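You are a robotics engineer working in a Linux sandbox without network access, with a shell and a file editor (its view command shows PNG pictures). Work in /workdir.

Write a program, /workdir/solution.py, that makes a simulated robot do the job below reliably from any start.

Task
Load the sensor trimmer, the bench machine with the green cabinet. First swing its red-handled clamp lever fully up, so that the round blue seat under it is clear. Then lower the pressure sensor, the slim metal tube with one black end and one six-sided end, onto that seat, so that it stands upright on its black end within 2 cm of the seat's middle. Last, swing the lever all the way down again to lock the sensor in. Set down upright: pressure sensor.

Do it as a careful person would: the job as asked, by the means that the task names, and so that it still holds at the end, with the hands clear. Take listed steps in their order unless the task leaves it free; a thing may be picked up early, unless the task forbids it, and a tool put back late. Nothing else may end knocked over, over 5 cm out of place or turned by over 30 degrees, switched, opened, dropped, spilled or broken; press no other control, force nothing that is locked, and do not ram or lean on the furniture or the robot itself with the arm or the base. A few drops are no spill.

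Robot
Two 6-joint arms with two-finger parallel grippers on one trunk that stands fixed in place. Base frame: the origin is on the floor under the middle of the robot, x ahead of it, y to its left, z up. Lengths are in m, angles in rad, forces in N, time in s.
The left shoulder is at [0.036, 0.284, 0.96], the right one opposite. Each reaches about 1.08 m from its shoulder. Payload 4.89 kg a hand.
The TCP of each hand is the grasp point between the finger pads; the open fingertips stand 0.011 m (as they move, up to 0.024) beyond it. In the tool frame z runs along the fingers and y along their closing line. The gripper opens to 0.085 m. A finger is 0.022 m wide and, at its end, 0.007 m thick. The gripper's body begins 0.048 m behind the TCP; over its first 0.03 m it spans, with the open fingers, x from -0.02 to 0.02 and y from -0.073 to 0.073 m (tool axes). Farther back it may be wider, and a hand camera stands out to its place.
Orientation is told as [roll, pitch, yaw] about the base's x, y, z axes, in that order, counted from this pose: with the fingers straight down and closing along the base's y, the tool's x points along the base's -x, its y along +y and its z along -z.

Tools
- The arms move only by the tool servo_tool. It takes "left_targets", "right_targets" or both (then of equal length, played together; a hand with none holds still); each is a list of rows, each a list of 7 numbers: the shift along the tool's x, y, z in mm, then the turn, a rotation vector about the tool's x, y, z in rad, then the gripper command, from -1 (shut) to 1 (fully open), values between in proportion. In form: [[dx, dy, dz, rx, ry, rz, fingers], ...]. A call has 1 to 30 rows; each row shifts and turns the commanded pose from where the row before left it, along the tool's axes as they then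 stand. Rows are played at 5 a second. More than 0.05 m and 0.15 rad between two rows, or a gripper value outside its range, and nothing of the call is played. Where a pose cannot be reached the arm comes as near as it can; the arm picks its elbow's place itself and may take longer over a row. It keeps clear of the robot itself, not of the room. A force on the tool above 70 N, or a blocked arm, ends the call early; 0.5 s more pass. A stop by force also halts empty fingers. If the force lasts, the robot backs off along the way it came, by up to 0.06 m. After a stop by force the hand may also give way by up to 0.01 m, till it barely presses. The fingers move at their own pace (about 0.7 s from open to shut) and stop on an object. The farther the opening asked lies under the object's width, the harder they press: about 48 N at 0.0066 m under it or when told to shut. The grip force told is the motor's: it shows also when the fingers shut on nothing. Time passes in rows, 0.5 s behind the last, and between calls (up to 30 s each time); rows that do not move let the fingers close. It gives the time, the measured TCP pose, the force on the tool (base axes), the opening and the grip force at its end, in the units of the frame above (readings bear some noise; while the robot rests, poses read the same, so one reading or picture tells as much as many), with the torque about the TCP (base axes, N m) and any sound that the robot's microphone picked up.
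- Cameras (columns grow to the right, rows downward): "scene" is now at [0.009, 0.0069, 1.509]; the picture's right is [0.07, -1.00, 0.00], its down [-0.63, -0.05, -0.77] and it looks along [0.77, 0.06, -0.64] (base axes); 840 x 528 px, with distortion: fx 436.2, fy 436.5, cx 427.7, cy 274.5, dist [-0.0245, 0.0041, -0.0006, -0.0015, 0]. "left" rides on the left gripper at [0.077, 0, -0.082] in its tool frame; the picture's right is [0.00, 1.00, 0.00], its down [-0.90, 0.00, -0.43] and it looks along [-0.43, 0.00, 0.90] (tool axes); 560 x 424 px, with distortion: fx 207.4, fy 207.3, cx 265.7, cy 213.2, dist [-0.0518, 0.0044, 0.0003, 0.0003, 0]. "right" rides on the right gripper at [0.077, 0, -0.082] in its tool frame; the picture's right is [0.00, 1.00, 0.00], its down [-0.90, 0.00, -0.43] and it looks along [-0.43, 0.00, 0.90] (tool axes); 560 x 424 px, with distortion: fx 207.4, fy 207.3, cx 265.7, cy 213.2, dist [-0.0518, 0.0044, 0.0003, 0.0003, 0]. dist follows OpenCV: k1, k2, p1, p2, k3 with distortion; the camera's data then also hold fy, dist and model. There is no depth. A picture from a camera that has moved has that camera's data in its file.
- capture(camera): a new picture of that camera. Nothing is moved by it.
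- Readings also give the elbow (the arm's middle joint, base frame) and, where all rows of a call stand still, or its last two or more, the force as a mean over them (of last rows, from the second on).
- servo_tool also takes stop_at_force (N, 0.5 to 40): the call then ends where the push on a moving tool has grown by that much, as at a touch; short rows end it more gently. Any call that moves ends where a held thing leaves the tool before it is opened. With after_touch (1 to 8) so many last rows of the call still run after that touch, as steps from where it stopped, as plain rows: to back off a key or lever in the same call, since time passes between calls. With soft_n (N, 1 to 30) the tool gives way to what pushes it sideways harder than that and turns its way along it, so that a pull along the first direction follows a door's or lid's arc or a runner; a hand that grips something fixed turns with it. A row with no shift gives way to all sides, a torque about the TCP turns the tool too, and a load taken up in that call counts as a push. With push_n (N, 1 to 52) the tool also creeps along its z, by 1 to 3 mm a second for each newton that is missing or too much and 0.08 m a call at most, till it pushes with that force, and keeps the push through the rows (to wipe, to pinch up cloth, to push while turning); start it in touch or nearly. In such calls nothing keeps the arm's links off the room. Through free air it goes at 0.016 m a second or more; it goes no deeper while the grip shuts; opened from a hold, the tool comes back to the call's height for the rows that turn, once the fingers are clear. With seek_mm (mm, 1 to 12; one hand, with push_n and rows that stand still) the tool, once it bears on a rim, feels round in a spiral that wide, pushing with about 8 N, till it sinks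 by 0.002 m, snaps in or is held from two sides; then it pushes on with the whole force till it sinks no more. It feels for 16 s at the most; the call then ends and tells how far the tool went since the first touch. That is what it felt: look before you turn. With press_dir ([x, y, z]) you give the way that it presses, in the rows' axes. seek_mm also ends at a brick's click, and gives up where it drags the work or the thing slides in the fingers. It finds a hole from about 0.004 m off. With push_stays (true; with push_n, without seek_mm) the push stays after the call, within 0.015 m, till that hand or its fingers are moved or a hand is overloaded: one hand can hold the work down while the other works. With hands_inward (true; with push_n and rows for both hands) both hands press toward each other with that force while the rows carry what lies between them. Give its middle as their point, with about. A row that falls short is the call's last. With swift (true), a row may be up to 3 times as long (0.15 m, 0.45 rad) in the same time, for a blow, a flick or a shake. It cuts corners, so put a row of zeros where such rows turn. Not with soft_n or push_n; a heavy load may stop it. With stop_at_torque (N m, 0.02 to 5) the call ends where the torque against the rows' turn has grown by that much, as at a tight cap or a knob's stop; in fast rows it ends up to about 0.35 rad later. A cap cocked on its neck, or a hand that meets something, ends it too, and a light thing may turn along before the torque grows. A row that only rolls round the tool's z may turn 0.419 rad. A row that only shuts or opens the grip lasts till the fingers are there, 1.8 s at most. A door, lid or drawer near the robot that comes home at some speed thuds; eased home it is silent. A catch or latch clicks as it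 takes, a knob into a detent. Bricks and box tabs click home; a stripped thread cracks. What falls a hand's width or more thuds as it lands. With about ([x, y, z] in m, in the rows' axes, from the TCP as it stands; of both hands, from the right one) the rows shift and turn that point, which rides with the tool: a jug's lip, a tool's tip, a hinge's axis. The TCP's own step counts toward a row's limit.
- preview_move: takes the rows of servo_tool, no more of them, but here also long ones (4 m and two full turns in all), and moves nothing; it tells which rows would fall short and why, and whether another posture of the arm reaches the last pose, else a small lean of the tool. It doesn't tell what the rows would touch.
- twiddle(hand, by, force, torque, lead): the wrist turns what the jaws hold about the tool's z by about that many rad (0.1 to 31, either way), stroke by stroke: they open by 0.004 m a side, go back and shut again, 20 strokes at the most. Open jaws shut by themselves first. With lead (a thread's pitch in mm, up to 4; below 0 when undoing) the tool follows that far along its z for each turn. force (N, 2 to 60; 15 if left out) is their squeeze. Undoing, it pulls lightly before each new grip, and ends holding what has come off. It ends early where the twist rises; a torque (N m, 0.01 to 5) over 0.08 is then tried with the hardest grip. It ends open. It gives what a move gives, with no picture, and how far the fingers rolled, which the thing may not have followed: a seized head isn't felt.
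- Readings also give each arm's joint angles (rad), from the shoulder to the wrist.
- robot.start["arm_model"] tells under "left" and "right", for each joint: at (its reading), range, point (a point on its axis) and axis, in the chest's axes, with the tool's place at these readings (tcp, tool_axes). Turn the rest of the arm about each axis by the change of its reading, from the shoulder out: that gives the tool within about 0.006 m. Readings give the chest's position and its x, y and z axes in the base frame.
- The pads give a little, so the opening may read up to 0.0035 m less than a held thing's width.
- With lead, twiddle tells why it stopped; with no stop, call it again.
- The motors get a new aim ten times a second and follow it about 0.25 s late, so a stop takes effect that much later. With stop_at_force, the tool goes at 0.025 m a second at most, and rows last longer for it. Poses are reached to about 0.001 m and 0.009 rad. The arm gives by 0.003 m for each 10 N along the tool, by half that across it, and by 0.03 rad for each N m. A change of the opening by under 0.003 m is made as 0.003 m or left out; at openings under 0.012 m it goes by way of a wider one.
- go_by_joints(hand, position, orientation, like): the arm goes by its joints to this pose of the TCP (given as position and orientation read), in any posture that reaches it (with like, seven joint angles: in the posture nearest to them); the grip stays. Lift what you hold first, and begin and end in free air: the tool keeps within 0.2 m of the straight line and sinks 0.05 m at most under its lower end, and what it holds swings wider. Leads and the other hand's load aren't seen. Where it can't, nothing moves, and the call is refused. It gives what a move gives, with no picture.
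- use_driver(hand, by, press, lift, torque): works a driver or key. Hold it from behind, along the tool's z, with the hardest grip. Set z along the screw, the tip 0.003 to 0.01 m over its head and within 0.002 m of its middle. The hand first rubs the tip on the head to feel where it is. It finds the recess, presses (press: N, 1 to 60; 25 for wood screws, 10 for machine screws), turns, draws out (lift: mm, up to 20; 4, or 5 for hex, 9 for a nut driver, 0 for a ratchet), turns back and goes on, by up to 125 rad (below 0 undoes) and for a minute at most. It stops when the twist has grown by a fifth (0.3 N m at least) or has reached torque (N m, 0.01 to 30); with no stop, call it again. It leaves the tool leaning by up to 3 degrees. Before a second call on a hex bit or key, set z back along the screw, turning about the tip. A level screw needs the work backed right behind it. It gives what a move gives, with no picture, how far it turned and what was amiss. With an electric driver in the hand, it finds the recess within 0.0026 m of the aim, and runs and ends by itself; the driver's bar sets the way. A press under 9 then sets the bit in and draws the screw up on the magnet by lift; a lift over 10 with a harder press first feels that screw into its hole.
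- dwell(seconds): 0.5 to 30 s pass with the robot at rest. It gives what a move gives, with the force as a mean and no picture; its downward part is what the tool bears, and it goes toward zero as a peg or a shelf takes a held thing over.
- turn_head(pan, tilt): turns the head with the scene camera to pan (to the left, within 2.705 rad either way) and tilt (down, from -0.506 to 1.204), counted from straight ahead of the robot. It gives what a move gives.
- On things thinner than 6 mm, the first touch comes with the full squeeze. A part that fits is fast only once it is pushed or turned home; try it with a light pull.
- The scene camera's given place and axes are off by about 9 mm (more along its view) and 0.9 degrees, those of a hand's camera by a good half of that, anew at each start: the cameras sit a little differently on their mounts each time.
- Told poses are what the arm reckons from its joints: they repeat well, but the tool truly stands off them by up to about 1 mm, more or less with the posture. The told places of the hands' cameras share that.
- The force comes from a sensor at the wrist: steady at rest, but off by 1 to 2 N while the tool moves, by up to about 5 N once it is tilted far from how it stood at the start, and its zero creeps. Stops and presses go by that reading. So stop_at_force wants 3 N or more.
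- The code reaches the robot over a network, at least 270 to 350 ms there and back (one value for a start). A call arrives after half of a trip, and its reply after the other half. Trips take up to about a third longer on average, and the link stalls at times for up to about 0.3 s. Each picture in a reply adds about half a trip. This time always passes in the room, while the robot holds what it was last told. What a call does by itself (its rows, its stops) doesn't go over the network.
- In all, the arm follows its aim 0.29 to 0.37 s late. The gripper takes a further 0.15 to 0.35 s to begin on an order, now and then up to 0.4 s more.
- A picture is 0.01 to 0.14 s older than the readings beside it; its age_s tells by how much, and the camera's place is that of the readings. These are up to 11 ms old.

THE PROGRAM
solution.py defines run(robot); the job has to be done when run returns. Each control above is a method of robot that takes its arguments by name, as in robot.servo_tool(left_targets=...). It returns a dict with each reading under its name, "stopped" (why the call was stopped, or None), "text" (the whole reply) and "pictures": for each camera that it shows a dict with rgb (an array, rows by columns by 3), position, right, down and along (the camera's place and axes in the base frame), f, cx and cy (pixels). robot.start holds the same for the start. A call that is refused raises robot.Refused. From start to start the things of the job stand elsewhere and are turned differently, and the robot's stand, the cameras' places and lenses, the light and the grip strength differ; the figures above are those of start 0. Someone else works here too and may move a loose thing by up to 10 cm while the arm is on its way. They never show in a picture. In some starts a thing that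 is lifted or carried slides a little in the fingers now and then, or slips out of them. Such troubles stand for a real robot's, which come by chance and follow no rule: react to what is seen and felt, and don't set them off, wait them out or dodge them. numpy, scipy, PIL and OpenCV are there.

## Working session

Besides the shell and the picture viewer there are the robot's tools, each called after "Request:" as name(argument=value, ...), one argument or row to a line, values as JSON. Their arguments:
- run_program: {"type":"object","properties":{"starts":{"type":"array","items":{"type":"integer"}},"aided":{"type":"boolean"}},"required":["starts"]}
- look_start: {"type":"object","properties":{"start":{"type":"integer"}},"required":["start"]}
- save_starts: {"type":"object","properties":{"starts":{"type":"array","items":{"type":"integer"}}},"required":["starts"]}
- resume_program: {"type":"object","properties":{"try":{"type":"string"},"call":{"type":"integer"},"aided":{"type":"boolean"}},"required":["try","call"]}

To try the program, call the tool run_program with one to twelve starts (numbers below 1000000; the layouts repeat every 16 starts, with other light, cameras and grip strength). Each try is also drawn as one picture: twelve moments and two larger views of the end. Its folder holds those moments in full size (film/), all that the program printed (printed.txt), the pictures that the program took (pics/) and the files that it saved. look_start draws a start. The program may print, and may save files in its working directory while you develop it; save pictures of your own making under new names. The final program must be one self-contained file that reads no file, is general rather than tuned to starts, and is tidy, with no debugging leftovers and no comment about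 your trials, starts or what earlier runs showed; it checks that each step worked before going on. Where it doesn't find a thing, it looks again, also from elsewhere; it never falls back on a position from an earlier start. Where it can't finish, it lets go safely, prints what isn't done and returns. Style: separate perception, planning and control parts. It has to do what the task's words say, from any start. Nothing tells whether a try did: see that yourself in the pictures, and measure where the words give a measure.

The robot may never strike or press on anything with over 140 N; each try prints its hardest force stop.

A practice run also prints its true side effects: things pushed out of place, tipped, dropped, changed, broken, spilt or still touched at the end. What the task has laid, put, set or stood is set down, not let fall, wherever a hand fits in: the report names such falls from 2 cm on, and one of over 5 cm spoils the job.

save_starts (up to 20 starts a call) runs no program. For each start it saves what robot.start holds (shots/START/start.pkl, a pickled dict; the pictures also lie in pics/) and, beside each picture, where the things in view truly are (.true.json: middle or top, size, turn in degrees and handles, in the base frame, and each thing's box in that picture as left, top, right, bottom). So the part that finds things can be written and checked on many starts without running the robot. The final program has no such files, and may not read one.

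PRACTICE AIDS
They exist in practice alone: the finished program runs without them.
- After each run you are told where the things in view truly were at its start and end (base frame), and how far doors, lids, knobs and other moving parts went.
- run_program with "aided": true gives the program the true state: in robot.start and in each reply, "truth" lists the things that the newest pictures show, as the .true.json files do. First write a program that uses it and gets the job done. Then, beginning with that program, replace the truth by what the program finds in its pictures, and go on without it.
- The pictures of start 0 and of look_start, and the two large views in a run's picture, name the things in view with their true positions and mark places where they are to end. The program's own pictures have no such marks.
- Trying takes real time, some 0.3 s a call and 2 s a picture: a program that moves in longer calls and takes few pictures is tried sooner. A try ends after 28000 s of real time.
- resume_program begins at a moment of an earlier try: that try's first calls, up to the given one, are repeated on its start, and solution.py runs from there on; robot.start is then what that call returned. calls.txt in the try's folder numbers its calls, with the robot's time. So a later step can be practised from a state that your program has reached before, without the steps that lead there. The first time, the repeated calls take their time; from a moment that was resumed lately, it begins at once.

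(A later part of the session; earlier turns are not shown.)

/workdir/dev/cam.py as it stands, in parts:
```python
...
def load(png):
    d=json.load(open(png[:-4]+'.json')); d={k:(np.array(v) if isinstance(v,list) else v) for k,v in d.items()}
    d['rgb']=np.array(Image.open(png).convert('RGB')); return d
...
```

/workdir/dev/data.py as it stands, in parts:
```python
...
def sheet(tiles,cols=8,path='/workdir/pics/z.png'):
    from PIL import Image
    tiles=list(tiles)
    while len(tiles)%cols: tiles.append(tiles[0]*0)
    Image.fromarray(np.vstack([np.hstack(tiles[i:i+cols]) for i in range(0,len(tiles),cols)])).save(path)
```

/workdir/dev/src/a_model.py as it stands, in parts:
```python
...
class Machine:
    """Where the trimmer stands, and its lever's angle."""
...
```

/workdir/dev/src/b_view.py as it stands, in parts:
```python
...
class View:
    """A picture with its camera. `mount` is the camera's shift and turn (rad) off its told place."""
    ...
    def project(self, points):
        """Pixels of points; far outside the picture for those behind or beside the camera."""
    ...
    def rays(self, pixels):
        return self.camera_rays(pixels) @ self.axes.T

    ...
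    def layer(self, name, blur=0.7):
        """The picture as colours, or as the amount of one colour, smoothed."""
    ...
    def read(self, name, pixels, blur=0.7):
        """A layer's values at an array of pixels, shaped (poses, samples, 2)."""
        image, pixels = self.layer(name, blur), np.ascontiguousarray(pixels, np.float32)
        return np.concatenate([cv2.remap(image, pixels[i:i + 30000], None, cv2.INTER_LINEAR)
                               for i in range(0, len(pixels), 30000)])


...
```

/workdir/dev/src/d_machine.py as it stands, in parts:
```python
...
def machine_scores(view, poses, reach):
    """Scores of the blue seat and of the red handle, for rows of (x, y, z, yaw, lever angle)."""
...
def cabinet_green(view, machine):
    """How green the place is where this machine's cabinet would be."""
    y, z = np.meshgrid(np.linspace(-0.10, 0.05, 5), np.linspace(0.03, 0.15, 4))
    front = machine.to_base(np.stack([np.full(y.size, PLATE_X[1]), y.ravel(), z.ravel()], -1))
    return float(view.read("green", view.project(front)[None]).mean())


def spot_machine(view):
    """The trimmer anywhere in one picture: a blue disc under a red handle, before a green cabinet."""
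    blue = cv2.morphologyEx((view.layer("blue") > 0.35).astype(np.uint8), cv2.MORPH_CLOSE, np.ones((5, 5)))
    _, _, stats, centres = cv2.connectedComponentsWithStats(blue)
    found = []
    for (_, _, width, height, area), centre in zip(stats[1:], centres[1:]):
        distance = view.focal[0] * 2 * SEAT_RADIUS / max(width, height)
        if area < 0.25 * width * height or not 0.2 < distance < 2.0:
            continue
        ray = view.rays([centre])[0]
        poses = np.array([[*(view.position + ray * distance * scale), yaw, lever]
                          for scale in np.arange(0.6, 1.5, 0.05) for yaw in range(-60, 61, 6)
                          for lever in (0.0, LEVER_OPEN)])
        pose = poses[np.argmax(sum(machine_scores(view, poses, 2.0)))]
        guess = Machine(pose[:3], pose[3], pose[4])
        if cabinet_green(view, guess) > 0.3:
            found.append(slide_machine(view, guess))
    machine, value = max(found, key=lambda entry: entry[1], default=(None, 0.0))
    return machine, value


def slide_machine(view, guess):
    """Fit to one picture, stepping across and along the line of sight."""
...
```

```bash
cd /workdir/dev; cat lib.py data.py t_sens.py t_mach.py t_cal2.py arm.py base.py aided2.py
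```

```text
import glob,pickle,time,json
exec(''.join(open(f).read() for f in sorted(glob.glob('/workdir/dev/src/*.py'))))
np.set_printoptions(precision=2,suppress=True,linewidth=200)
def dataset():
    ref=pickle.load(open('/workdir/dev/ref2.pkl','rb')); out=[]
    for f in ref:
        for d in pickle.load(open(f,'rb')):
            if d['tag'] in('held','ly_scene'): continue
            d['view']=View(d['pic'],ref[f]).hide_fingers(Pose(*d['tool']),d['gap']); d['m']=Machine(d['N'],0.0); d['name']=f[17:19]+d['tag']; out.append(d)
    return out
def draw(view,s,col,img,k,off):
    for lo,hi,r in (FOOT,TUBE,HEXAGON,SPIGOT):
        for p in join(outline(view,(s.foot+lo*s.axis)[None],s.axis[None],hi-lo,r).values())[0][0]:
            cv2.circle(img,tuple(int(x) for x in np.round((p-off+0.5)*k-0.5)),1,col,-1)
def tile(view,s,text,size=200,r=None):
    c=view.project(s.middle); r=r or int(view.focal[0]*0.06/np.linalg.norm(s.middle-view.position))+4
    off=np.round(c).astype(int)-r
    im=cv2.warpAffine(view.rgb,np.float32([[1,0,-off[0]],[0,1,-off[1]]]),(2*r,2*r)); im=cv2.resize(im,(size,size),interpolation=cv2.INTER_CUBIC)
    draw(view,s,(255,0,255),im,size/(2*r),off); cv2.putText(im,text,(2,12),0,0.42,(255,255,0)); return im
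def sheet(tiles,cols=8,path='/workdir/pics/z.png'):
    from PIL import Image
    tiles=list(tiles)
    while len(tiles)%cols: tiles.append(tiles[0]*0)
    Image.fromarray(np.vstack([np.hstack(tiles[i:i+cols]) for i in range(0,len(tiles),cols)])).save(path)
exec(open('lib.py').read()); exec(open('data.py').read())
from collections import defaultdict
st=defaultdict(list); bad=[]; good=[]; t=time.time(); DS=dataset()
for d in DS:
    v=d['view']; S=d['sensor']; c=np.array(S['centre']); ly=S['tilt']>45
    F=find_sensors(v,d['m'])
    ok=[s for s in F if np.linalg.norm(s.middle-c)<0.009 and s.lying==ly]; no=[s for s in F if np.linalg.norm(s.middle-c)>0.02 or s.lying!=ly]
    vis=v.shows(v.project(c+np.array([[0,0,0],[0.02,0,0],[0,0.02,0],[-.02,0,0],[0,-.02,0]]))).all()
    if vis: st[d['tag']].append((ok[0].score if ok else 0,no[0].score if no else 0,*((ok[0].middle-c)*1000 if ok else [np.nan]*3)))
    if no: bad.append((no[0].score,tile(v,no[0],'F %s %.2f'%(d['name'],no[0].score))))
    if vis and d['tag']!='cal': good.append((ok[0].score if ok else 0,tile(v,ok[0] if ok else Sensor(c-0.033*UP,UP),'T %s %.2f'%(d['name'],ok[0].score if ok else 0))))
print('%.2fs each'%((time.time()-t)/len(DS)))
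for k,a in st.items():
    a=np.array(a); print(k,len(a),'true',np.percentile(a[:,0],[0,25,50]),'false max %.2f'%a[:,1].max(),'wrong',int((a[:,1]>a[:,0]).sum()),'err',np.nanmean(a[:,2:],0),np.nanmax(np.abs(a[:,2:]),0))
sheet([b[1] for b in sorted(bad,key=lambda b:-b[0])[:16]]+[b[1] for b in sorted(good,key=lambda b:b[0])[:16]])
exec(open('lib.py').read())
for s in range(16):
    d=pickle.load(open(f'../shots/{s}/start.pkl','rb')); T={t['name']:t for t in json.load(open(f'../shots/{s}/pics/000_scene.true.json'))['things']}
    t=time.time(); m,v=spot_machine(View(d['pictures']['scene']))
    print(s,'scene',(m.seat-T['sensor trimmer nest']['top'])*1000,'%.1f %.0f v=%.2f g=%.2f %.1fs'%(m.yaw,m.lever,v,cabinet_green(View(d['pictures']['scene']),m),time.time()-t))
for f in sorted(glob.glob('../runs/007_start*/data.pkl')):
    D=pickle.load(open(f,'rb')); pics=[d['pic'] for d in D if d['tag']=='cal']; N=D[0]['N']
    t=time.time(); mount,n=find_mount(pics); t=time.time()-t
    out=[]
    for mt in (NO_MOUNT_ERROR,mount):
        views=[View(p,mt) for p in pics]
        m,v=fit_machine(views,Machine(N+[0.004,-0.004,0.003],2.0),[(3,[.004,.004,.004,3,0]),(1.2,[.001,.001,.001,1,0])])
        out.append('%s yaw %.2f v %.2f'%((m.seat-N)*1000,m.yaw,v))
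    print(f[12:19],n,mount[:3]*1000,np.degrees(mount[3:]),'%.1fs'%t,*out,sep=' | ')
exec(open('lib.py').read())
old=pickle.load(open('ref.pkl','rb')); ref={}
for f in sorted(glob.glob('../runs/007_start*/data.pkl')):
    D=pickle.load(open(f,'rb')); N=D[0]['N']
    pics=[d['pic'] for d in D if d['tag'] in('cal','up_far','plate_far','ly_survey','ly_far','ly_near')]
    ref[f],n=find_mount(pics); t=time.time(); m4,n4=find_mount(pics[:4]); t=time.time()-t
    o=[]
    for mt in (ref[f],m4):
        views=[View(p,mt) for p in pics[:4]]
        m,v=fit_machine(views,Machine(N+[0.004,-0.004,0.003],2.0),[(3,[.004,.004,.004,3,0]),(1.2,[.001,.001,.001,1,0])])
        o.append('%s %.2f %.2f'%((m.seat-N)*1000,m.yaw,v))
    print(f[12:19],n,n4,'%.1fs'%t,'old',(old[f]-ref[f])[:3]*1000,'m4',(m4-ref[f])[:3]*1000,np.degrees((m4-ref[f])[3:]),*o)
pickle.dump(ref,open('ref2.pkl','wb'))
import numpy as np, pickle
from scipy.spatial.transform import Rotation as Rot
from base import tool_R
d=pickle.load(open('/workdir/shots/0/start.pkl','rb'))
M=d['arm_model']
def fk(h,q):
    m=M[h];R=np.eye(3);t=np.array([0,0,0.96]);P=[];A=[]
    for i in range(7):
        a=np.array(m['axis'][i]);p=np.array(m['point'][i])
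        P.append(R@p+t);A.append(R@a)
        Ri=Rot.from_rotvec(a*(q[i]-m['at'][i])).as_matrix()
        t=t+R@(p-Ri@p);R=R@Ri
    return R@m['tcp']+t,R@np.array(m['tool_axes']).T,np.array(P),np.array(A)
def ik(h,p,R,q=None):
    q=np.array(M[h]['at'] if q is None else q,float);rg=np.array(M[h]['range'])
    for it in range(200):
        x,X,P,A=fk(h,q)
        e=np.r_[p-x,0.3*Rot.from_matrix(R@X.T).as_rotvec()]
        if np.linalg.norm(e)<1e-4:break
        J=np.vstack([np.cross(A,x-P).T,0.3*A.T])
        dq=J.T@np.linalg.solve(J@J.T+1e-4*np.eye(6),e)
        q=np.clip(q+dq*min(1,0.15/np.abs(dq).max()),rg[:,0],rg[:,1])
    return q,np.linalg.norm(e)
if __name__=='__main__':
  for h,ys in (('right',(-0.034,0.066)),('left',(-0.034,0.066))):
    for y in ys:
        for nm,p in (('seat',[0.89,y,0.92]),('down',[0.81,y,0.951]),('up',[0.95,y,1.095])):
            print(h,y,nm,end=': ')
            for lean in (0,10,20,30,40,50,60,70,80):
                q,e=ik(h,np.array(p),tool_R(lean))
                print(lean,'%.2f'%q[3] if e<1e-3 else '----',end=' | ')
            print()
import numpy as np, cv2, pickle
from scipy.spatial.transform import Rotation as Rot
R0=np.diag([-1.,1,-1])
def tool_R(lean,yaw=0,roll=0):
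    return Rot.from_euler('z',yaw,degrees=True).as_matrix()@Rot.from_euler('y',-lean,degrees=True).as_matrix()@R0@Rot.from_euler('z',roll,degrees=True).as_matrix()
class Bot:
    def __init__(s,robot):
        s.r=robot; s.last=robot.start; s.g={'left':1.,'right':1.}; s.n=0
    def pose(s,h):
        return np.array(s.last[h+'_position']),Rot.from_euler('xyz',s.last[h+'_orientation']).as_matrix()@R0
    def rows(s,h,poses,g=None,step=0.04,turn=0.12):
        p,R=s.pose(h); out=[]
        if g is not None: s.g[h]=g
        for q,Q in poses:
            rv=Rot.from_matrix(R.T@Q).as_rotvec()
            n=max(1,int(np.ceil(max(np.linalg.norm(q-p)/step,np.linalg.norm(rv)/turn))))
            d=(q-p)/n; dR=Rot.from_rotvec(rv/n).as_matrix()
            for i in range(n):
                out.append([*map(float,R.T@d*1000),*map(float,rv/n),float(s.g[h])]); R=R@dR
            p=q
        return out
    def go(s,h,poses,g=None,step=0.04,turn=0.12,**kw):
        rows=s.rows(h,poses,g,step,turn)
        for i in range(0,len(rows),30):
            s.last=s.r.servo_tool(**{h+'_targets':rows[i:i+30]},**kw)
            if s.last['stopped']: break
        p,R=s.pose(h)
        print(h,'at',p,'err',np.round((p-poses[-1][0])*1000,1),round(np.degrees(Rot.from_matrix(R.T@poses[-1][1]).magnitude()),2),'F',s.last[h+'_wrist_force'],'T',s.last[h+'_torque'],'gap',s.last[h+'_finger_gap'],s.last[h+'_grasp_force'],s.last['stopped'],list(s.last['pictures']))
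        return s.last
    def grip(s,h,g):
        s.g[h]=g
        s.last=s.r.servo_tool(**{h+'_targets':[[0,0,0,0,0,0,g]]})
        print('grip',s.last[h+'_finger_gap'],s.last[h+'_grasp_force'],s.last[h+'_wrist_force'],s.last['stopped'])
        return s.last
def truth(rep,name):
    T=rep['truth']
    if isinstance(T,dict): T=T.get('things',T)
    for t in T:
        if t['name']==name: return t
LOG=open('log.txt','w')
def _p(*a): print(*a,file=LOG);LOG.flush()
class Arm:
    def __init__(s,robot,h):
        s.r=robot;s.h=h;s.last=robot.start;s.g=1.;s.sync()
    def pose(s):
        return np.array(s.last[s.h+'_position']),Rot.from_euler('xyz',s.last[s.h+'_orientation']).as_matrix()@R0
    def sync(s): s.p,s.R=s.pose()
    @property
    def F(s): return np.array(s.last[s.h+'_wrist_force'])
    def go(s,poses,g=None,step=0.04,turn=0.12,**kw):
        if g is not None:s.g=g
        rows=[];p,R=s.p,s.R
        for q,Q in poses:
            rv=Rot.from_matrix(R.T@Q).as_rotvec()
            n=max(1,int(np.ceil(max(np.linalg.norm(q-p)/step,np.linalg.norm(rv)/turn))))
            d=(q-p)/n; dR=Rot.from_rotvec(rv/n).as_matrix()
            for i in range(n):
                rows.append([*map(float,R.T@d*1000),*map(float,rv/n),float(s.g)]); R=R@dR
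            p=q
        s.p,s.R=p,R
        for i in range(0,len(rows),30):
            s.last=s.r.servo_tool(**{s.h+'_targets':rows[i:i+30]},**kw)
            if s.last['stopped']: s.sync(); break
    def grip(s,g): s.go([(s.p,s.R)],g=g)
    def log(s,tag):
        p,R=s.pose();L=truth(s.last,'sensor trimmer clamp lever');S=truth(s.last,'pressure sensor')
        print(tag,file=LOG,end=' ');LOG.flush();_p('t',s.last['clock'],'err',np.round((p-s.p)*1000,1),round(np.degrees(Rot.from_matrix(R.T@s.R).magnitude()),1),'F',s.F,'gap',s.last[s.h+'_finger_gap'],s.last[s.h+'_grasp_force'],s.last['stopped'] or '',s.last.get('heard',''),'| lever',L and L['now'],'| S',S and (S['centre'],np.round((S['centre']-p)*1000),S['tilt']))
def run(robot):
    L=truth(robot.start,'sensor trimmer clamp lever'); P=np.array(L['pivot']); N=P-[0.064,0,0.101]
    h='right' if P[1]<0.03 else 'left'; a=Arm(robot,h)
    o=Arm(robot,'left' if h=='right' else 'right'); o.go([(np.array([0.4,0.45 if h=='right' else -0.45,1.22]),o.R)])
    H=lambda t,r=0.152: P+r*np.array([-np.cos(np.radians(t)),0,np.sin(np.radians(t))])
    def arc(t0,t1,k,**kw):
        a.go([(H(t),tool_R(k-t)) for t in np.linspace(t0,t1,int(abs(t1-t0)/3)+2)[1:]],**kw)
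    R=tool_R(50)
    a.go([(H(0)-R[:,2]*0.08,R)],g=0.); a.go([(H(0),R)],step=0.015); a.grip(-1); a.log('grip')
    for t in range(0,12,2): arc(t,t+2,50); a.log('open%d'%(t+2))
    arc(12,30,50); a.log('30'); a.grip(-0.1); a.go([(H(30),tool_R(70))]); a.grip(-1); a.log('regrip')
    arc(30,60,100); a.log('60'); a.grip(-0.1); a.go([(H(60),tool_R(80))]); a.grip(-1); a.log('regrip')
    arc(60,86,140); a.log('86'); arc(86,92,140); a.log('92'); a.grip(0.3); a.log('rel')
    a.go([(a.p-a.R[:,2]*0.08,a.R)]); robot.capture(camera=h);a.log('back')
    S=np.array(truth(robot.start,'pressure sensor')['centre']); R=tool_R(35)
    for d in (0.2,0.12,0.07,0.07):
        G=S+[0,0,0.012]; a.go([(G-R[:,2]*d,R)],g=0.6); robot.capture(camera=h); a.log('near%.2f'%d)
        S=np.array((truth(a.last,'pressure sensor') or {'centre':S})['centre'])
    G=S+[0,0,0.012]; a.go([(G,R)],step=0.015); a.log('at'); a.grip(-1); a.log('grip'); robot.capture(camera=h)
    a.go([(G+[0,0,0.02],R)],step=0.01); a.log('lift')
    a.go([(G+[0,0,0.06],R)],step=0.01); a.log('lift'); robot.capture(camera=h)
    T=N+[0,0,0.045+0.03]; A=a.p.copy()
    for k in (0.25,0.5,0.75,1): a.go([(A+(T-A)*k,R)],step=0.02); a.log('carry')
    robot.capture(camera=h)
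    a.go([(T-[0,0,0.04],R)],step=0.003,stop_at_force=5); a.log('down'); robot.capture(camera=h)
    a.grip(0.3); a.log('rel'); a.go([(a.p-a.R[:,2]*0.08,a.R)],step=0.015); robot.capture(camera=h); a.log('back')
    R=tool_R(52); a.go([(H(88)-R[:,2]*0.08,R)],g=0.); a.go([(H(88),R)],step=0.015); a.grip(-1)
    arc(88,60,140); a.log('60'); a.grip(-0.1); a.go([(H(60),tool_R(40))]); a.grip(-1)
    arc(60,30,100); a.log('30'); a.grip(-0.1); a.go([(H(30),tool_R(20))]); a.grip(-1)
    arc(30,4,50); a.log('4')
    for t in range(4,-14,-1):
        a.go([(H(t-1),tool_R(50))]); a.log('close%d'%(t-1))
        if 'click' in a.last['text'] or a.F[2]>50: break
    a.go([(H(-1),tool_R(50))]); a.grip(0.); a.go([(a.p-a.R[:,2]*0.08,a.R)]); robot.capture(camera=h); a.log('end')
```

View /workdir/start0/pics/000_scene.png

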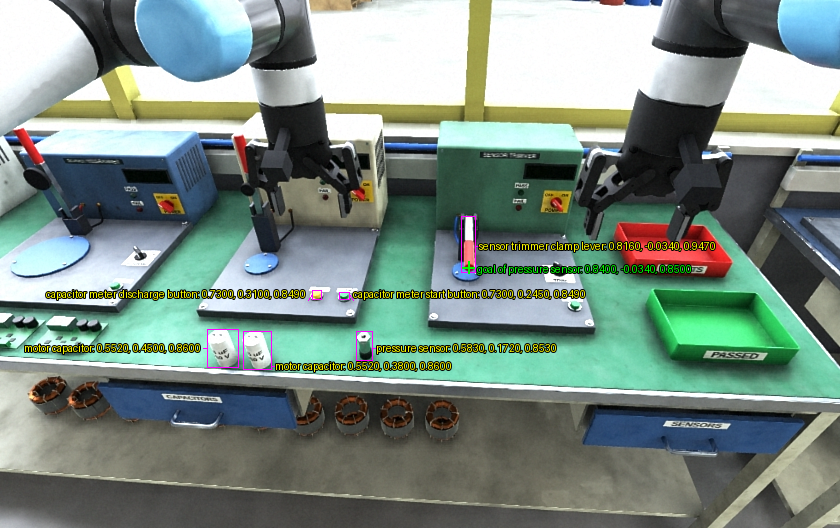

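```bash
cd /workdir/dev; cat collect.py t_v.py; cat ../shots/0/pics/000_scene.true.json | python3 -c "
import json,sys
d=json.load(sys.stdin)
for t in d['things']: print(t)
"
```

```text
LOG=open('log.txt','w')
def _p(*a): print(*a,file=LOG);LOG.flush()
class Arm:
    def __init__(s,robot,h):
        s.r=robot;s.h=h;s.last=robot.start;s.g=1.;s.sync()
    def pose(s):
        return np.array(s.last[s.h+'_position']),Rot.from_euler('xyz',s.last[s.h+'_orientation']).as_matrix()@R0
    def sync(s): s.p,s.R=s.pose()
    @property
    def F(s): return np.array(s.last[s.h+'_wrist_force'])
    def go(s,poses,g=None,step=0.04,turn=0.12,**kw):
        if g is not None:s.g=g
        rows=[];p,R=s.p,s.R
        for q,Q in poses:
            rv=Rot.from_matrix(R.T@Q).as_rotvec()
            n=max(1,int(np.ceil(max(np.linalg.norm(q-p)/step,np.linalg.norm(rv)/turn))))
            d=(q-p)/n; dR=Rot.from_rotvec(rv/n).as_matrix()
            for i in range(n):
                rows.append([*map(float,R.T@d*1000),*map(float,rv/n),float(s.g)]); R=R@dR
            p=q
        s.p,s.R=p,R
        for i in range(0,len(rows),30):
            s.last=s.r.servo_tool(**{s.h+'_targets':rows[i:i+30]},**kw)
            if s.last['stopped']: s.sync(); break
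    def grip(s,g): s.go([(s.p,s.R)],g=g)
    def log(s,tag):
        p,R=s.pose();L=truth(s.last,'sensor trimmer clamp lever');S=truth(s.last,'pressure sensor')
        print(tag,file=LOG,end=' ');LOG.flush();_p('t',s.last['clock'],'err',np.round((p-s.p)*1000,1),round(np.degrees(Rot.from_matrix(R.T@s.R).magnitude()),1),'F',s.F,'gap',s.last[s.h+'_finger_gap'],s.last[s.h+'_grasp_force'],s.last['stopped'] or '',s.last.get('heard',''),'| lever',L and L['now'],'| S',S and (S['centre'],np.round((S['centre']-p)*1000),S['tilt']))

def run(robot):
    L=truth(robot.start,'sensor trimmer clamp lever'); P=np.array(L['pivot']); N=P-[0.064,0,0.101]
    S=np.array(truth(robot.start,'pressure sensor')['centre'])
    rng=np.random.default_rng(int(robot.start['pictures']['scene']['rgb'].sum())%100000)
    h='right' if P[1]+0.3*S[1]<0.0 else 'left'; a=Arm(robot,h)
    o=Arm(robot,'left' if h=='right' else 'right'); o.go([(np.array([0.4,0.45 if h=='right' else -0.45,1.22]),o.R)])
    D=[]; st={'S':S,'full':None}
    def upd(r):
        t=truth(r,'pressure sensor')
        if t: st['S']=np.array(t['centre']); st['full']=t
    def shot(tag,cam=None):
        r=robot.capture(camera=cam or h); upd(r); p=r['pictures'][cam or h]
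        D.append(dict(tag=tag,pic=p,sensor=st['full'],seen=truth(r,'pressure sensor') is not None,tool=a.pose(),gap=a.last[h+'_finger_gap'],N=N,hand=h)); a.log(tag)
        pickle.dump(D,open('data.pkl','wb'))
    def view(tag,cam,lean,yaw,g=None):
        R=tool_R(lean,yaw); a.go([(np.array(cam)-R@[0.077,0,-0.082],R)],g=g); shot(tag)
    view('cal',N+[-0.26,0,0.28],8,0)
    view('cal',N+[-0.21,0.13,0.22],20,-35)
    view('cal',N+[-0.21,-0.13,0.22],20,35)
    view('cal',N+[-0.30,0,0.15],42,0)
    def pick(tag):
        R=tool_R(35,rng.uniform(-20,20))
        a.go([(np.r_[a.p[:2]-[0.03,0],max(a.p[2],1.03)],a.R)])
        S=st['S']; view(tag+'far',S+[-0.16,0,0.22]+rng.uniform(-0.03,0.03,3),10,0,g=1)
        for d in (0.11,0.06):
            G=st['S']+[0,0,0.012]; a.go([(G-R[:,2]*d,R)],g=0.5); shot(tag+'near')
        if st['full']['tilt']>20: return False
        G=st['S']+[0,0,0.012]; a.go([(G,R)],step=0.015); shot(tag+'at'); a.grip(-1); shot('held')
        a.go([(G+[0,0,0.012],R)],step=0.004); shot('held')
        a.go([(np.r_[G[:2],0.845+0.045+0.02],R)],step=0.01); upd(a.last); a.log('lift')
        return a.last[h+'_finger_gap']>0.01
    if pick('up_'):
        T=N+[rng.uniform(-0.14,-0.1),rng.uniform(-0.18,-0.06),0]; A=a.p.copy(); T[2]=A[2]
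        for k in (0.33,0.67,1):
            a.go([(A+(T-A)*k,a.R)],step=0.015); upd(a.last); a.log('carry')
            if a.last['stopped']: break
        shot('held')
        if a.last[h+'_finger_gap']>0.01: a.go([(a.p-[0,0,0.04],a.R)],step=0.003,stop_at_force=4); a.log('down')
        a.grip(0.5); a.go([(a.p-a.R[:,2]*0.08,a.R)],step=0.015); shot('plate_near')
    if pick('plate_'):
        T=N+([rng.uniform(-0.13,-0.09),rng.uniform(-0.17,-0.09),0] if rng.random()<0.5 else [rng.uniform(-0.24,-0.22),rng.uniform(-0.25,0.1),0]); T[2]=a.p[2]
        a.go([(T,a.R)],step=0.015); upd(a.last); a.log('carry')
        yaw=rng.uniform(-140,140)
        if a.last[h+'_finger_gap']>0.01:
            a.go([(T+[0,0,0.01],tool_R(0,0)),(T+[0,0,0.01],tool_R(0,yaw/2)),(T+[0,0,0.01],tool_R(0,yaw)),(T+[0,0,0.01],tool_R(-12,yaw))]); shot('held')
            a.go([(a.p-[0,0,0.09],a.R)],step=0.004,stop_at_force=4); a.log('down')
        a.grip(0.6); a.go([(a.p+[0,0,0.12],a.R)],step=0.02); a.log('yaw %.0f'%yaw)
        a.go([(a.p,tool_R(0,yaw/2)),(a.p-[0.08,0,0],tool_R(0,0))])
    view('ly_survey',N+[-0.34,-0.1,0.33],10,0,g=1)
    S=st['S']
    view('ly_far',S+[-0.16,0,0.22]+rng.uniform(-0.03,0.03,3),10,0)
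    view('ly_near',S+[-0.05,0,0.2]+rng.uniform(-0.01,0.01,3),-8,rng.uniform(-60,60))
    a.go([(a.p+[-0.05,0,0.1],tool_R(0)),(np.array([0.4,-0.45 if h=='right' else 0.45,1.22]),tool_R(0))]); shot('ly_scene','scene')
    _p(st['full'])
exec(open('lib.py').read()); exec(open('data.py').read())
from cam import grid
T=[]
for d in dataset():
    S=d['sensor']; c=np.array(S['centre']); v=d['view']
    if d['tag']=='ly_near' and S['tilt']>45 and d['name'][:2] in('11','13','20','15'):
        best=None
        for h in np.arange(0,360,2.):
            ax=direction(h); 
            e=np.mean(brightness(v,v.project(c+np.linspace(0,0.03,8)[:,None]*ax)[None]))-np.mean(brightness(v,v.project(c-np.linspace(0.02,0.03,8)[:,None]*ax)[None]))
            if best is None or e>best[0]: best=(e,h)
        print(d['name'],S['yaw'],best[1]); h=min([S['yaw']+k*90 for k in range(4)],key=lambda a:abs((a-best[1]+180)%360-180)); ax=direction(h)
    elif d['tag']=='plate_at' and d['name'][:2] in('11','13','20','15'): ax=UP
    else: continue
    side=unit(np.cross(ax,v.position-c)); U,V=np.meshgrid(np.arange(-.02,.02,.0002),np.arange(-.075,.015,.0002))
    P=c-0.033*ax+U[...,None]*side-V[...,None]*ax; im=cv2.remap(v.rgb,v.project(P).astype(np.float32),None,cv2.INTER_CUBIC)
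    T.append(grid(im,(-.02,.02),(-.075,.015),.0002,.01))
sheet(T,8)
{'name': 'sensor trimmer clamp lever', 'centre': [0.816, -0.034, 0.947], 'handles': [[0.76, -0.034, 0.951]], 'moves': 'turns', 'axis': [0.0, 1.0, 0.0], 'pivot': [0.904, -0.034, 0.951], 'now': -0.0, 'shut_open': [0.0, 88.0], 'box': [461, 216, 475, 272]}
{'name': 'pressure sensor', 'centre': [0.583, 0.172, 0.853], 'size': [0.026, 0.026, 0.066], 'yaw': -113.0, 'tilt': 0, 'foot_top_z': [0.82, 0.886], 'box': [356, 331, 372, 360]}
{'name': 'sensor trimmer nest', 'top': [0.84, -0.034, 0.85], 'size': [0.044, 0.044], 'yaw': 0.0}
{'name': 'motor capacitor', 'centre': [0.552, 0.38, 0.86], 'size': [0.038, 0.038, 0.08], 'yaw': -90.0, 'tilt': 0, 'foot_top_z': [0.82, 0.9], 'box': [243, 331, 271, 369]}
{'name': 'capacitor meter start button', 'centre': [0.73, 0.245, 0.849], 'handles': [[0.73, 0.245, 0.855]], 'moves': 'slides', 'axis': [0.0, 0.0, -1.0], 'now': -0.0, 'shut_open': [0.0, 0.005], 'box': [339, 292, 349, 299]}
{'name': 'capacitor meter discharge button', 'centre': [0.73, 0.31, 0.849], 'handles': [[0.73, 0.31, 0.855]], 'moves': 'slides', 'axis': [0.0, 0.0, -1.0], 'now': -0.0, 'shut_open': [0.0, 0.005], 'box': [312, 290, 321, 299]}
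{'name': 'motor capacitor', 'centre': [0.552, 0.45, 0.86], 'size': [0.038, 0.038, 0.08], 'yaw': -90.0, 'tilt': 0, 'foot_top_z': [0.82, 0.9], 'box': [207, 329, 238, 367]}
```

```bash
cd /workdir/dev; python3 t_v.py; python3 t_mach.py 2>&1 | head -16
```

```text
11ly_near 39.0 314.0
13ly_near 65.0 338.0
15ly_near 113.0 16.0
20ly_near -167.0 306.0
0 scene [-4.09  7.43 -2.85] 0.5 0 v=0.51 g=0.92 0.7s
1 scene [-20.71 -19.13   1.48] -1.0 0 v=0.50 g=0.95 0.7s
2 scene [-3.79 -6.87  7.31] -1.5 0 v=0.49 g=0.79 0.6s
3 scene [ 18.86  20.86 -10.97] 0.5 0 v=0.43 g=0.94 0.4s
4 scene [-1.38 -9.17 -6.59] -2.0 0 v=0.44 g=0.94 0.3s
5 scene [ 0.16 -1.46 -6.43] 0.0 0 v=0.43 g=0.92 0.5s
6 scene [ 0.16 12.33 19.5 ] 1.0 0 v=0.53 g=0.92 1.0s
7 scene [ 2.58 -0.78  5.8 ] -0.5 0 v=0.55 g=0.95 0.5s
8 scene [ 11.15  -5.69 -25.05] 0.0 0 v=0.46 g=0.94 0.5s
9 scene [21.58  6.01  8.57] 1.0 0 v=0.59 g=0.86 0.4s
10 scene [  0.42  -7.13 -10.35] -0.5 0 v=0.53 g=0.94 0.9s
11 scene [-24.42  -0.9   11.28] -1.0 0 v=0.52 g=0.96 0.9s
12 scene [  3.99  13.42 -17.07] 0.0 0 v=0.50 g=0.95 0.5s
13 scene [-0.11  9.13  5.75] 0.5 0 v=0.51 g=0.93 0.8s
14 scene [-5.28  1.95  8.74] -0.5 0 v=0.58 g=0.96 0.6s
15 scene [ 525.73   25.74 -418.14] -15.5 0 v=0.38 g=0.58 0.5s
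```

View /workdir/pics/z.png

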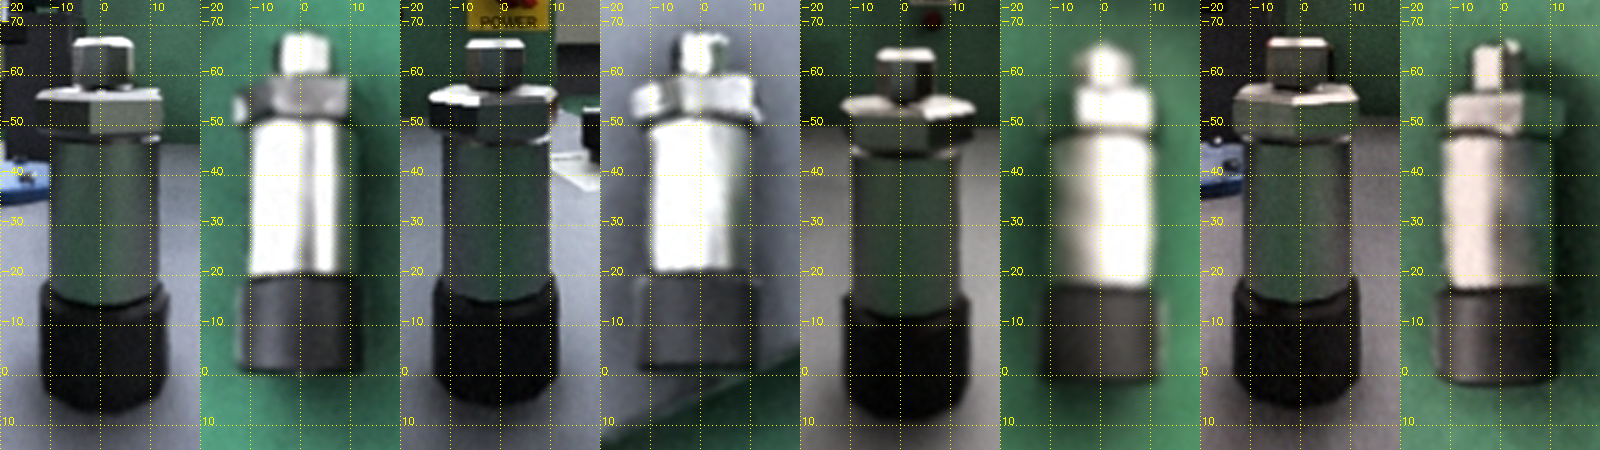

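```bash
cd /workdir/dev; cat > t_a.py <<'E'
exec(open('lib.py').read()); exec(open('data.py').read())
T=[]
for s in (15,3,8,6):
    d=pickle.load(open(f'../shots/{s}/start.pkl','rb')); Tr={t['name']:t for t in json.load(open(f'../shots/{s}/pics/000_scene.true.json'))['things']}
    v=View(d['pictures']['scene']); c=v.project(np.array(Tr['sensor trimmer nest']['top'])).astype(int)
    for im in (v.rgb,np.dstack([v.layer('red'),v.layer('green'),v.layer('blue')])*255):
        T.append(cv2.resize(im[c[1]-80:c[1]+40,c[0]-60:c[0]+60].astype(np.uint8),(360,360),interpolation=cv2.INTER_CUBIC))
sheet(T,4)
E
python3 t_a.py
```

```text
(no output)
```

View /workdir/pics/z.png

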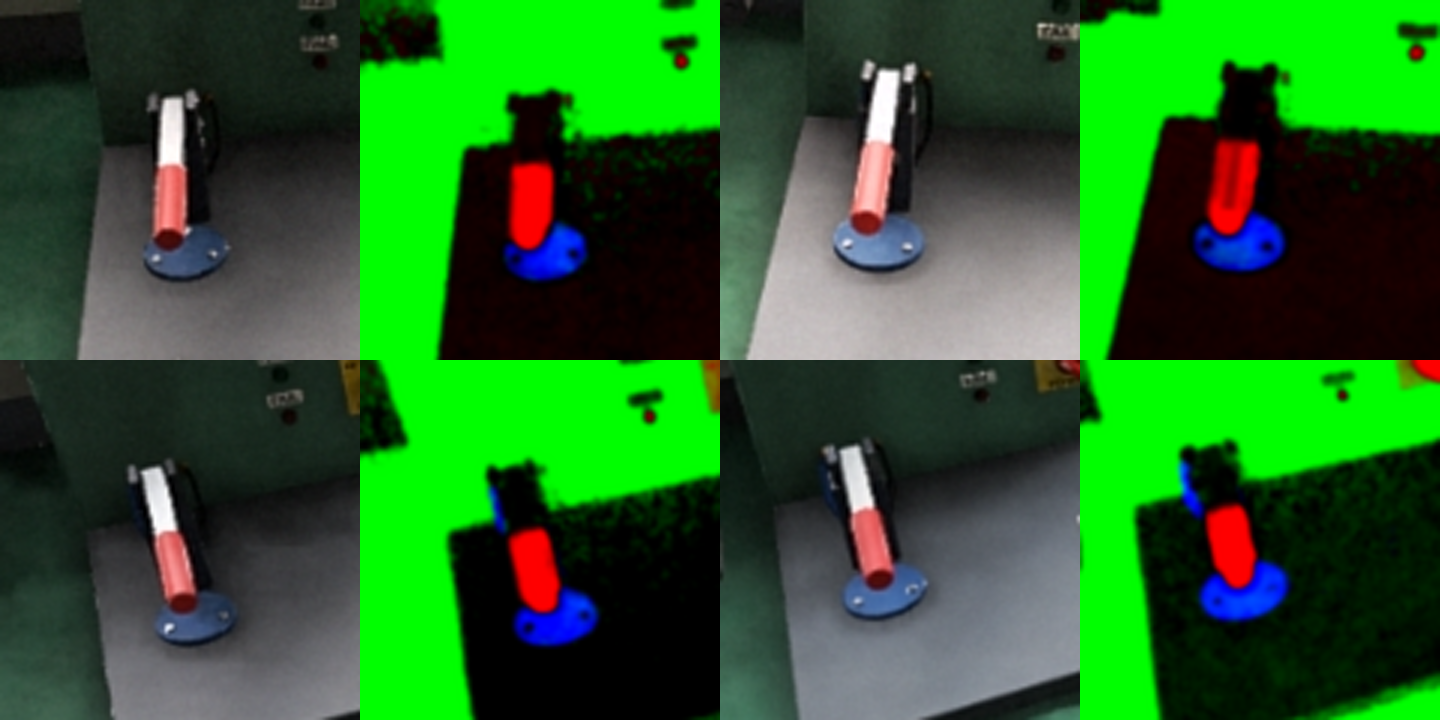

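```bash
cd /workdir/dev; cat > t_a.py <<'E'
exec(open('lib.py').read()); exec(open('data.py').read())
s=15
d=pickle.load(open(f'../shots/{s}/start.pkl','rb')); Tr={t['name']:t for t in json.load(open(f'../shots/{s}/pics/000_scene.true.json'))['things']}
view=View(d['pictures']['scene']); N=np.array(Tr['sensor trimmer nest']['top']); print(view.project(N),np.linalg.norm(N-view.position))
blue = cv2.morphologyEx((view.layer("blue") > 0.35).astype(np.uint8), cv2.MORPH_CLOSE, np.ones((5, 5)))
_, _, stats, centres = cv2.connectedComponentsWithStats(blue)
for st,c in zip(stats,centres):
    if np.linalg.norm(c-view.project(N))<40: print(st,c)
print(slide_machine(view,Machine(N,0.0)))
E
python3 t_a.py
```

```text
[339.42 317.1 ] 1.1076564945866565
[327 312  27  18 314] [341.74 321.7 ]
(Machine(seat=array([0.91, 0.07, 0.82]), yaw=np.float64(0.0), lever=np.float64(0.0)), 0.4054974913597107)
```

```bash
cd /workdir/dev; cat >> t_a.py <<'E'
centre=np.array([341.74,321.7]); distance=view.focal[0]*2*SEAT_RADIUS/27; ray=view.rays([centre])[0]
for scale in np.arange(0.6,1.5,0.1):
    poses=np.array([[*(view.position+ray*distance*scale),yaw,lever] for yaw in range(-60,61,6) for lever in (0.,88.)])
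    a,b=machine_scores(view,poses,2.0); i=np.argmax(a+b); m,v=slide_machine(view,Machine(poses[i,:3],*poses[i,3:]))
    print('%.2f'%scale,poses[i],a[i],b[i],(m.seat-N)*1000,m.yaw,v)
E
python3 t_a.py
```

```text
[339.42 317.1 ] 1.1076564945866565
[327 312  27  18 314] [341.74 321.7 ]
(Machine(seat=array([0.91, 0.07, 0.82]), yaw=np.float64(0.0), lever=np.float64(0.0)), 0.4054974913597107)
0.60 [0.55 0.03 1.1  0.   0.  ] 0.0045235944 0.15241992 [ 19.35   1.94 -21.83] 0.0 0.40502113103866577
0.70 [0.64 0.04 1.03 0.   0.  ] 0.035891477 0.29747152 [ 22.18   1.69 -24.01] 0.0 0.4051990211009979
0.80 [0.73 0.05 0.96 0.   0.  ] 0.110132486 0.4250896 [ 21.     2.09 -23.13] 0.0 0.4048033356666565
0.90 [0.82 0.06 0.89 0.   0.  ] 0.21434523 0.49927306 [ 19.87   1.99 -22.24] 0.0 0.4051781892776489
1.00 [0.9  0.06 0.82 0.   0.  ] 0.33050132 0.36331007 [ 18.78   1.39 -21.35] 0.0 0.40467143058776855
1.10 [0.99 0.07 0.75 0.   0.  ] 0.4198537 0.28295922 [ 21.53   2.14 -23.54] 0.0 0.4054982662200928
1.20 [ 1.08  0.08  0.68 -6.    0.  ] 0.45674357 0.2696648 [ 587.35   29.23 -466.23] -17.5 0.3810775876045227
1.30 [ 1.17  0.09  0.61 -6.    0.  ] 0.45712894 0.27032188 [ 547.16   26.63 -434.2 ] -16.0 0.3799857497215271
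1.40 [ 1.26  0.09  0.54 -6.    0.  ] 0.44170475 0.2724904 [ 545.68   27.   -433.71] -16.0 0.38009703159332275
```

```bash
cd /workdir/dev; python3 - <<'E'
import re
s=open('src/d_machine.py').read()
old=s[s.index("        ray = view.rays([centre])[0]\n"):s.index("    machine, value = max(found")]
new='''        for scale in (0.8, 1.0):
            seat = view.position + view.rays([centre])[0] * distance * scale
            poses = np.array([[*seat, yaw, lever] for yaw in range(-60, 61, 6) for lever in (0.0, LEVER_OPEN)])
            guess = Machine(seat, *poses[np.argmax(sum(machine_scores(view, poses, 2.0))), 3:])
            if cabinet_green(view, guess) > 0.3:
                found.append(slide_machine(view, guess))
'''
open('src/d_machine.py','w').write(s.replace(old,new))
E
cat > t_a.py <<'E'
exec(open('lib.py').read())
for s in range(16):
    d=pickle.load(open(f'../shots/{s}/start.pkl','rb')); T={t['name']:t for t in json.load(open(f'../shots/{s}/pics/000_scene.true.json'))['things']}
    print(s,end=' ')
    for cam in ('scene','left','right'):
        t=time.time(); m,v=spot_machine(View(d['pictures'][cam]))
        print(cam,np.round((m.seat-T['sensor trimmer nest']['top'])*1000) if m else None,'%.1f %.0f v=%.2f %.1fs'%(m.yaw,m.lever,v,time.time()-t) if m else '',end=' | ')
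    print(np.round(d['left_position'],2),np.round(d['right_position'],2))
E
python3 t_a.py
```

```text
0 scene [1562. -835. -345.] -3.0 88 v=0.28 0.4s | left [-369.  335.  151.] -51.5 0 v=0.02 0.1s | right None  | [0.52 0.2  1.2 ] [ 0.43 -0.2   1.24]
1 scene [-21. -19.   1.] -1.0 0 v=0.50 0.6s | left None  | right [-137.  572.  -10.] -60.0 0 v=0.04 0.2s | [0.44 0.17 1.24] [ 0.48 -0.28  1.25]
2 scene [ 3. -7.  2.] -1.5 0 v=0.49 0.3s | left [  9.   5. -15.] 3.5 0 v=0.51 0.2s | right None  | [0.36 0.15 1.27] [ 0.46 -0.13  1.2 ]
3 scene [ 18.  21. -11.] 0.5 0 v=0.43 0.3s | left [ 201.  -23. -196.] 12.0 0 v=0.41 0.4s | right [ 30.  15. -27.] 7.0 0 v=0.27 0.3s | [0.45 0.15 1.24] [ 0.43 -0.19  1.25]
4 scene [  4.  -9. -11.] -2.0 0 v=0.44 0.3s | left [ 92. -23. -94.] 7.0 0 v=0.52 0.3s | right [ 136.   30. -131.] -9.5 0 v=0.43 0.2s | [0.34 0.2  1.3 ] [ 0.37 -0.12  1.29]
5 scene [  6.  -1. -11.] 0.0 0 v=0.43 0.5s | left [ 2. -1. -5.] 2.5 0 v=0.53 0.4s | right [ 420. -257. -314.] 24.5 88 v=0.17 0.5s | [0.36 0.14 1.32] [ 0.34 -0.18  1.33]
6 scene [-3. 12. 22.] 1.0 0 v=0.53 0.6s | left None  | right [-0.  3. -6.] -2.0 0 v=0.59 0.2s | [0.38 0.08 1.24] [ 0.4  -0.25  1.29]
7 scene [ 0. -1.  8.] -0.5 0 v=0.55 0.3s | left [ 40. -13. -35.] -1.0 0 v=0.36 0.2s | right None  | [0.52 0.2  1.2 ] [ 0.44 -0.17  1.24]
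8 scene [  9.  -6. -23.] 0.0 0 v=0.46 0.3s | left [ 20. -10. -13.] 3.0 0 v=0.52 0.2s | right None  | [0.45 0.15 1.24] [ 0.49 -0.28  1.25]
9 scene [22.  6.  8.] 1.0 0 v=0.59 0.3s | left None  | right None  | [0.35 0.17 1.3 ] [ 0.38 -0.09  1.27]
10 scene [-2. -7. -8.] -0.5 0 v=0.53 0.5s | left [ 78. -15. -84.] 8.5 0 v=0.52 0.6s | right [ 11.  -1. -10.] -0.5 0 v=0.48 0.2s | [0.42 0.21 1.28] [ 0.35 -0.17  1.3 ]
11 scene [-23.  -1.  10.] -1.0 0 v=0.52 0.7s | left [ 127.  -11. -109.] 11.5 0 v=0.45 0.2s | right [ 28.   6. -40.] 0.0 0 v=0.44 0.2s | [0.35 0.17 1.29] [ 0.35 -0.17  1.31]
12 scene [  4.  13. -17.] 0.0 0 v=0.50 0.4s | left [ 106.  -22. -121.] 8.0 0 v=0.43 0.2s | right [ 30.   9. -29.] -3.0 0 v=0.55 0.2s | [0.44 0.18 1.23] [ 0.36 -0.15  1.32]
13 scene [-0.  9.  6.] 0.5 0 v=0.51 0.5s | left [-4. -2.  0.] 3.0 0 v=0.59 0.2s | right None  | [0.37 0.12 1.25] [ 0.5  -0.26  1.23]
14 scene [-6.  2. 10.] 0.0 0 v=0.58 0.5s | left [  9.   1. -11.] 2.0 0 v=0.59 0.2s | right None  | [0.45 0.16 1.23] [ 0.35 -0.17  1.29]
15 scene [ 21.   2. -23.] 0.0 0 v=0.41 0.3s | left [ 238.  -27. -205.] 14.5 0 v=0.44 0.4s | right [ 54.  12. -47.] -5.5 0 v=0.55 0.2s | [0.36 0.15 1.27] [ 0.37 -0.13  1.3 ]
```

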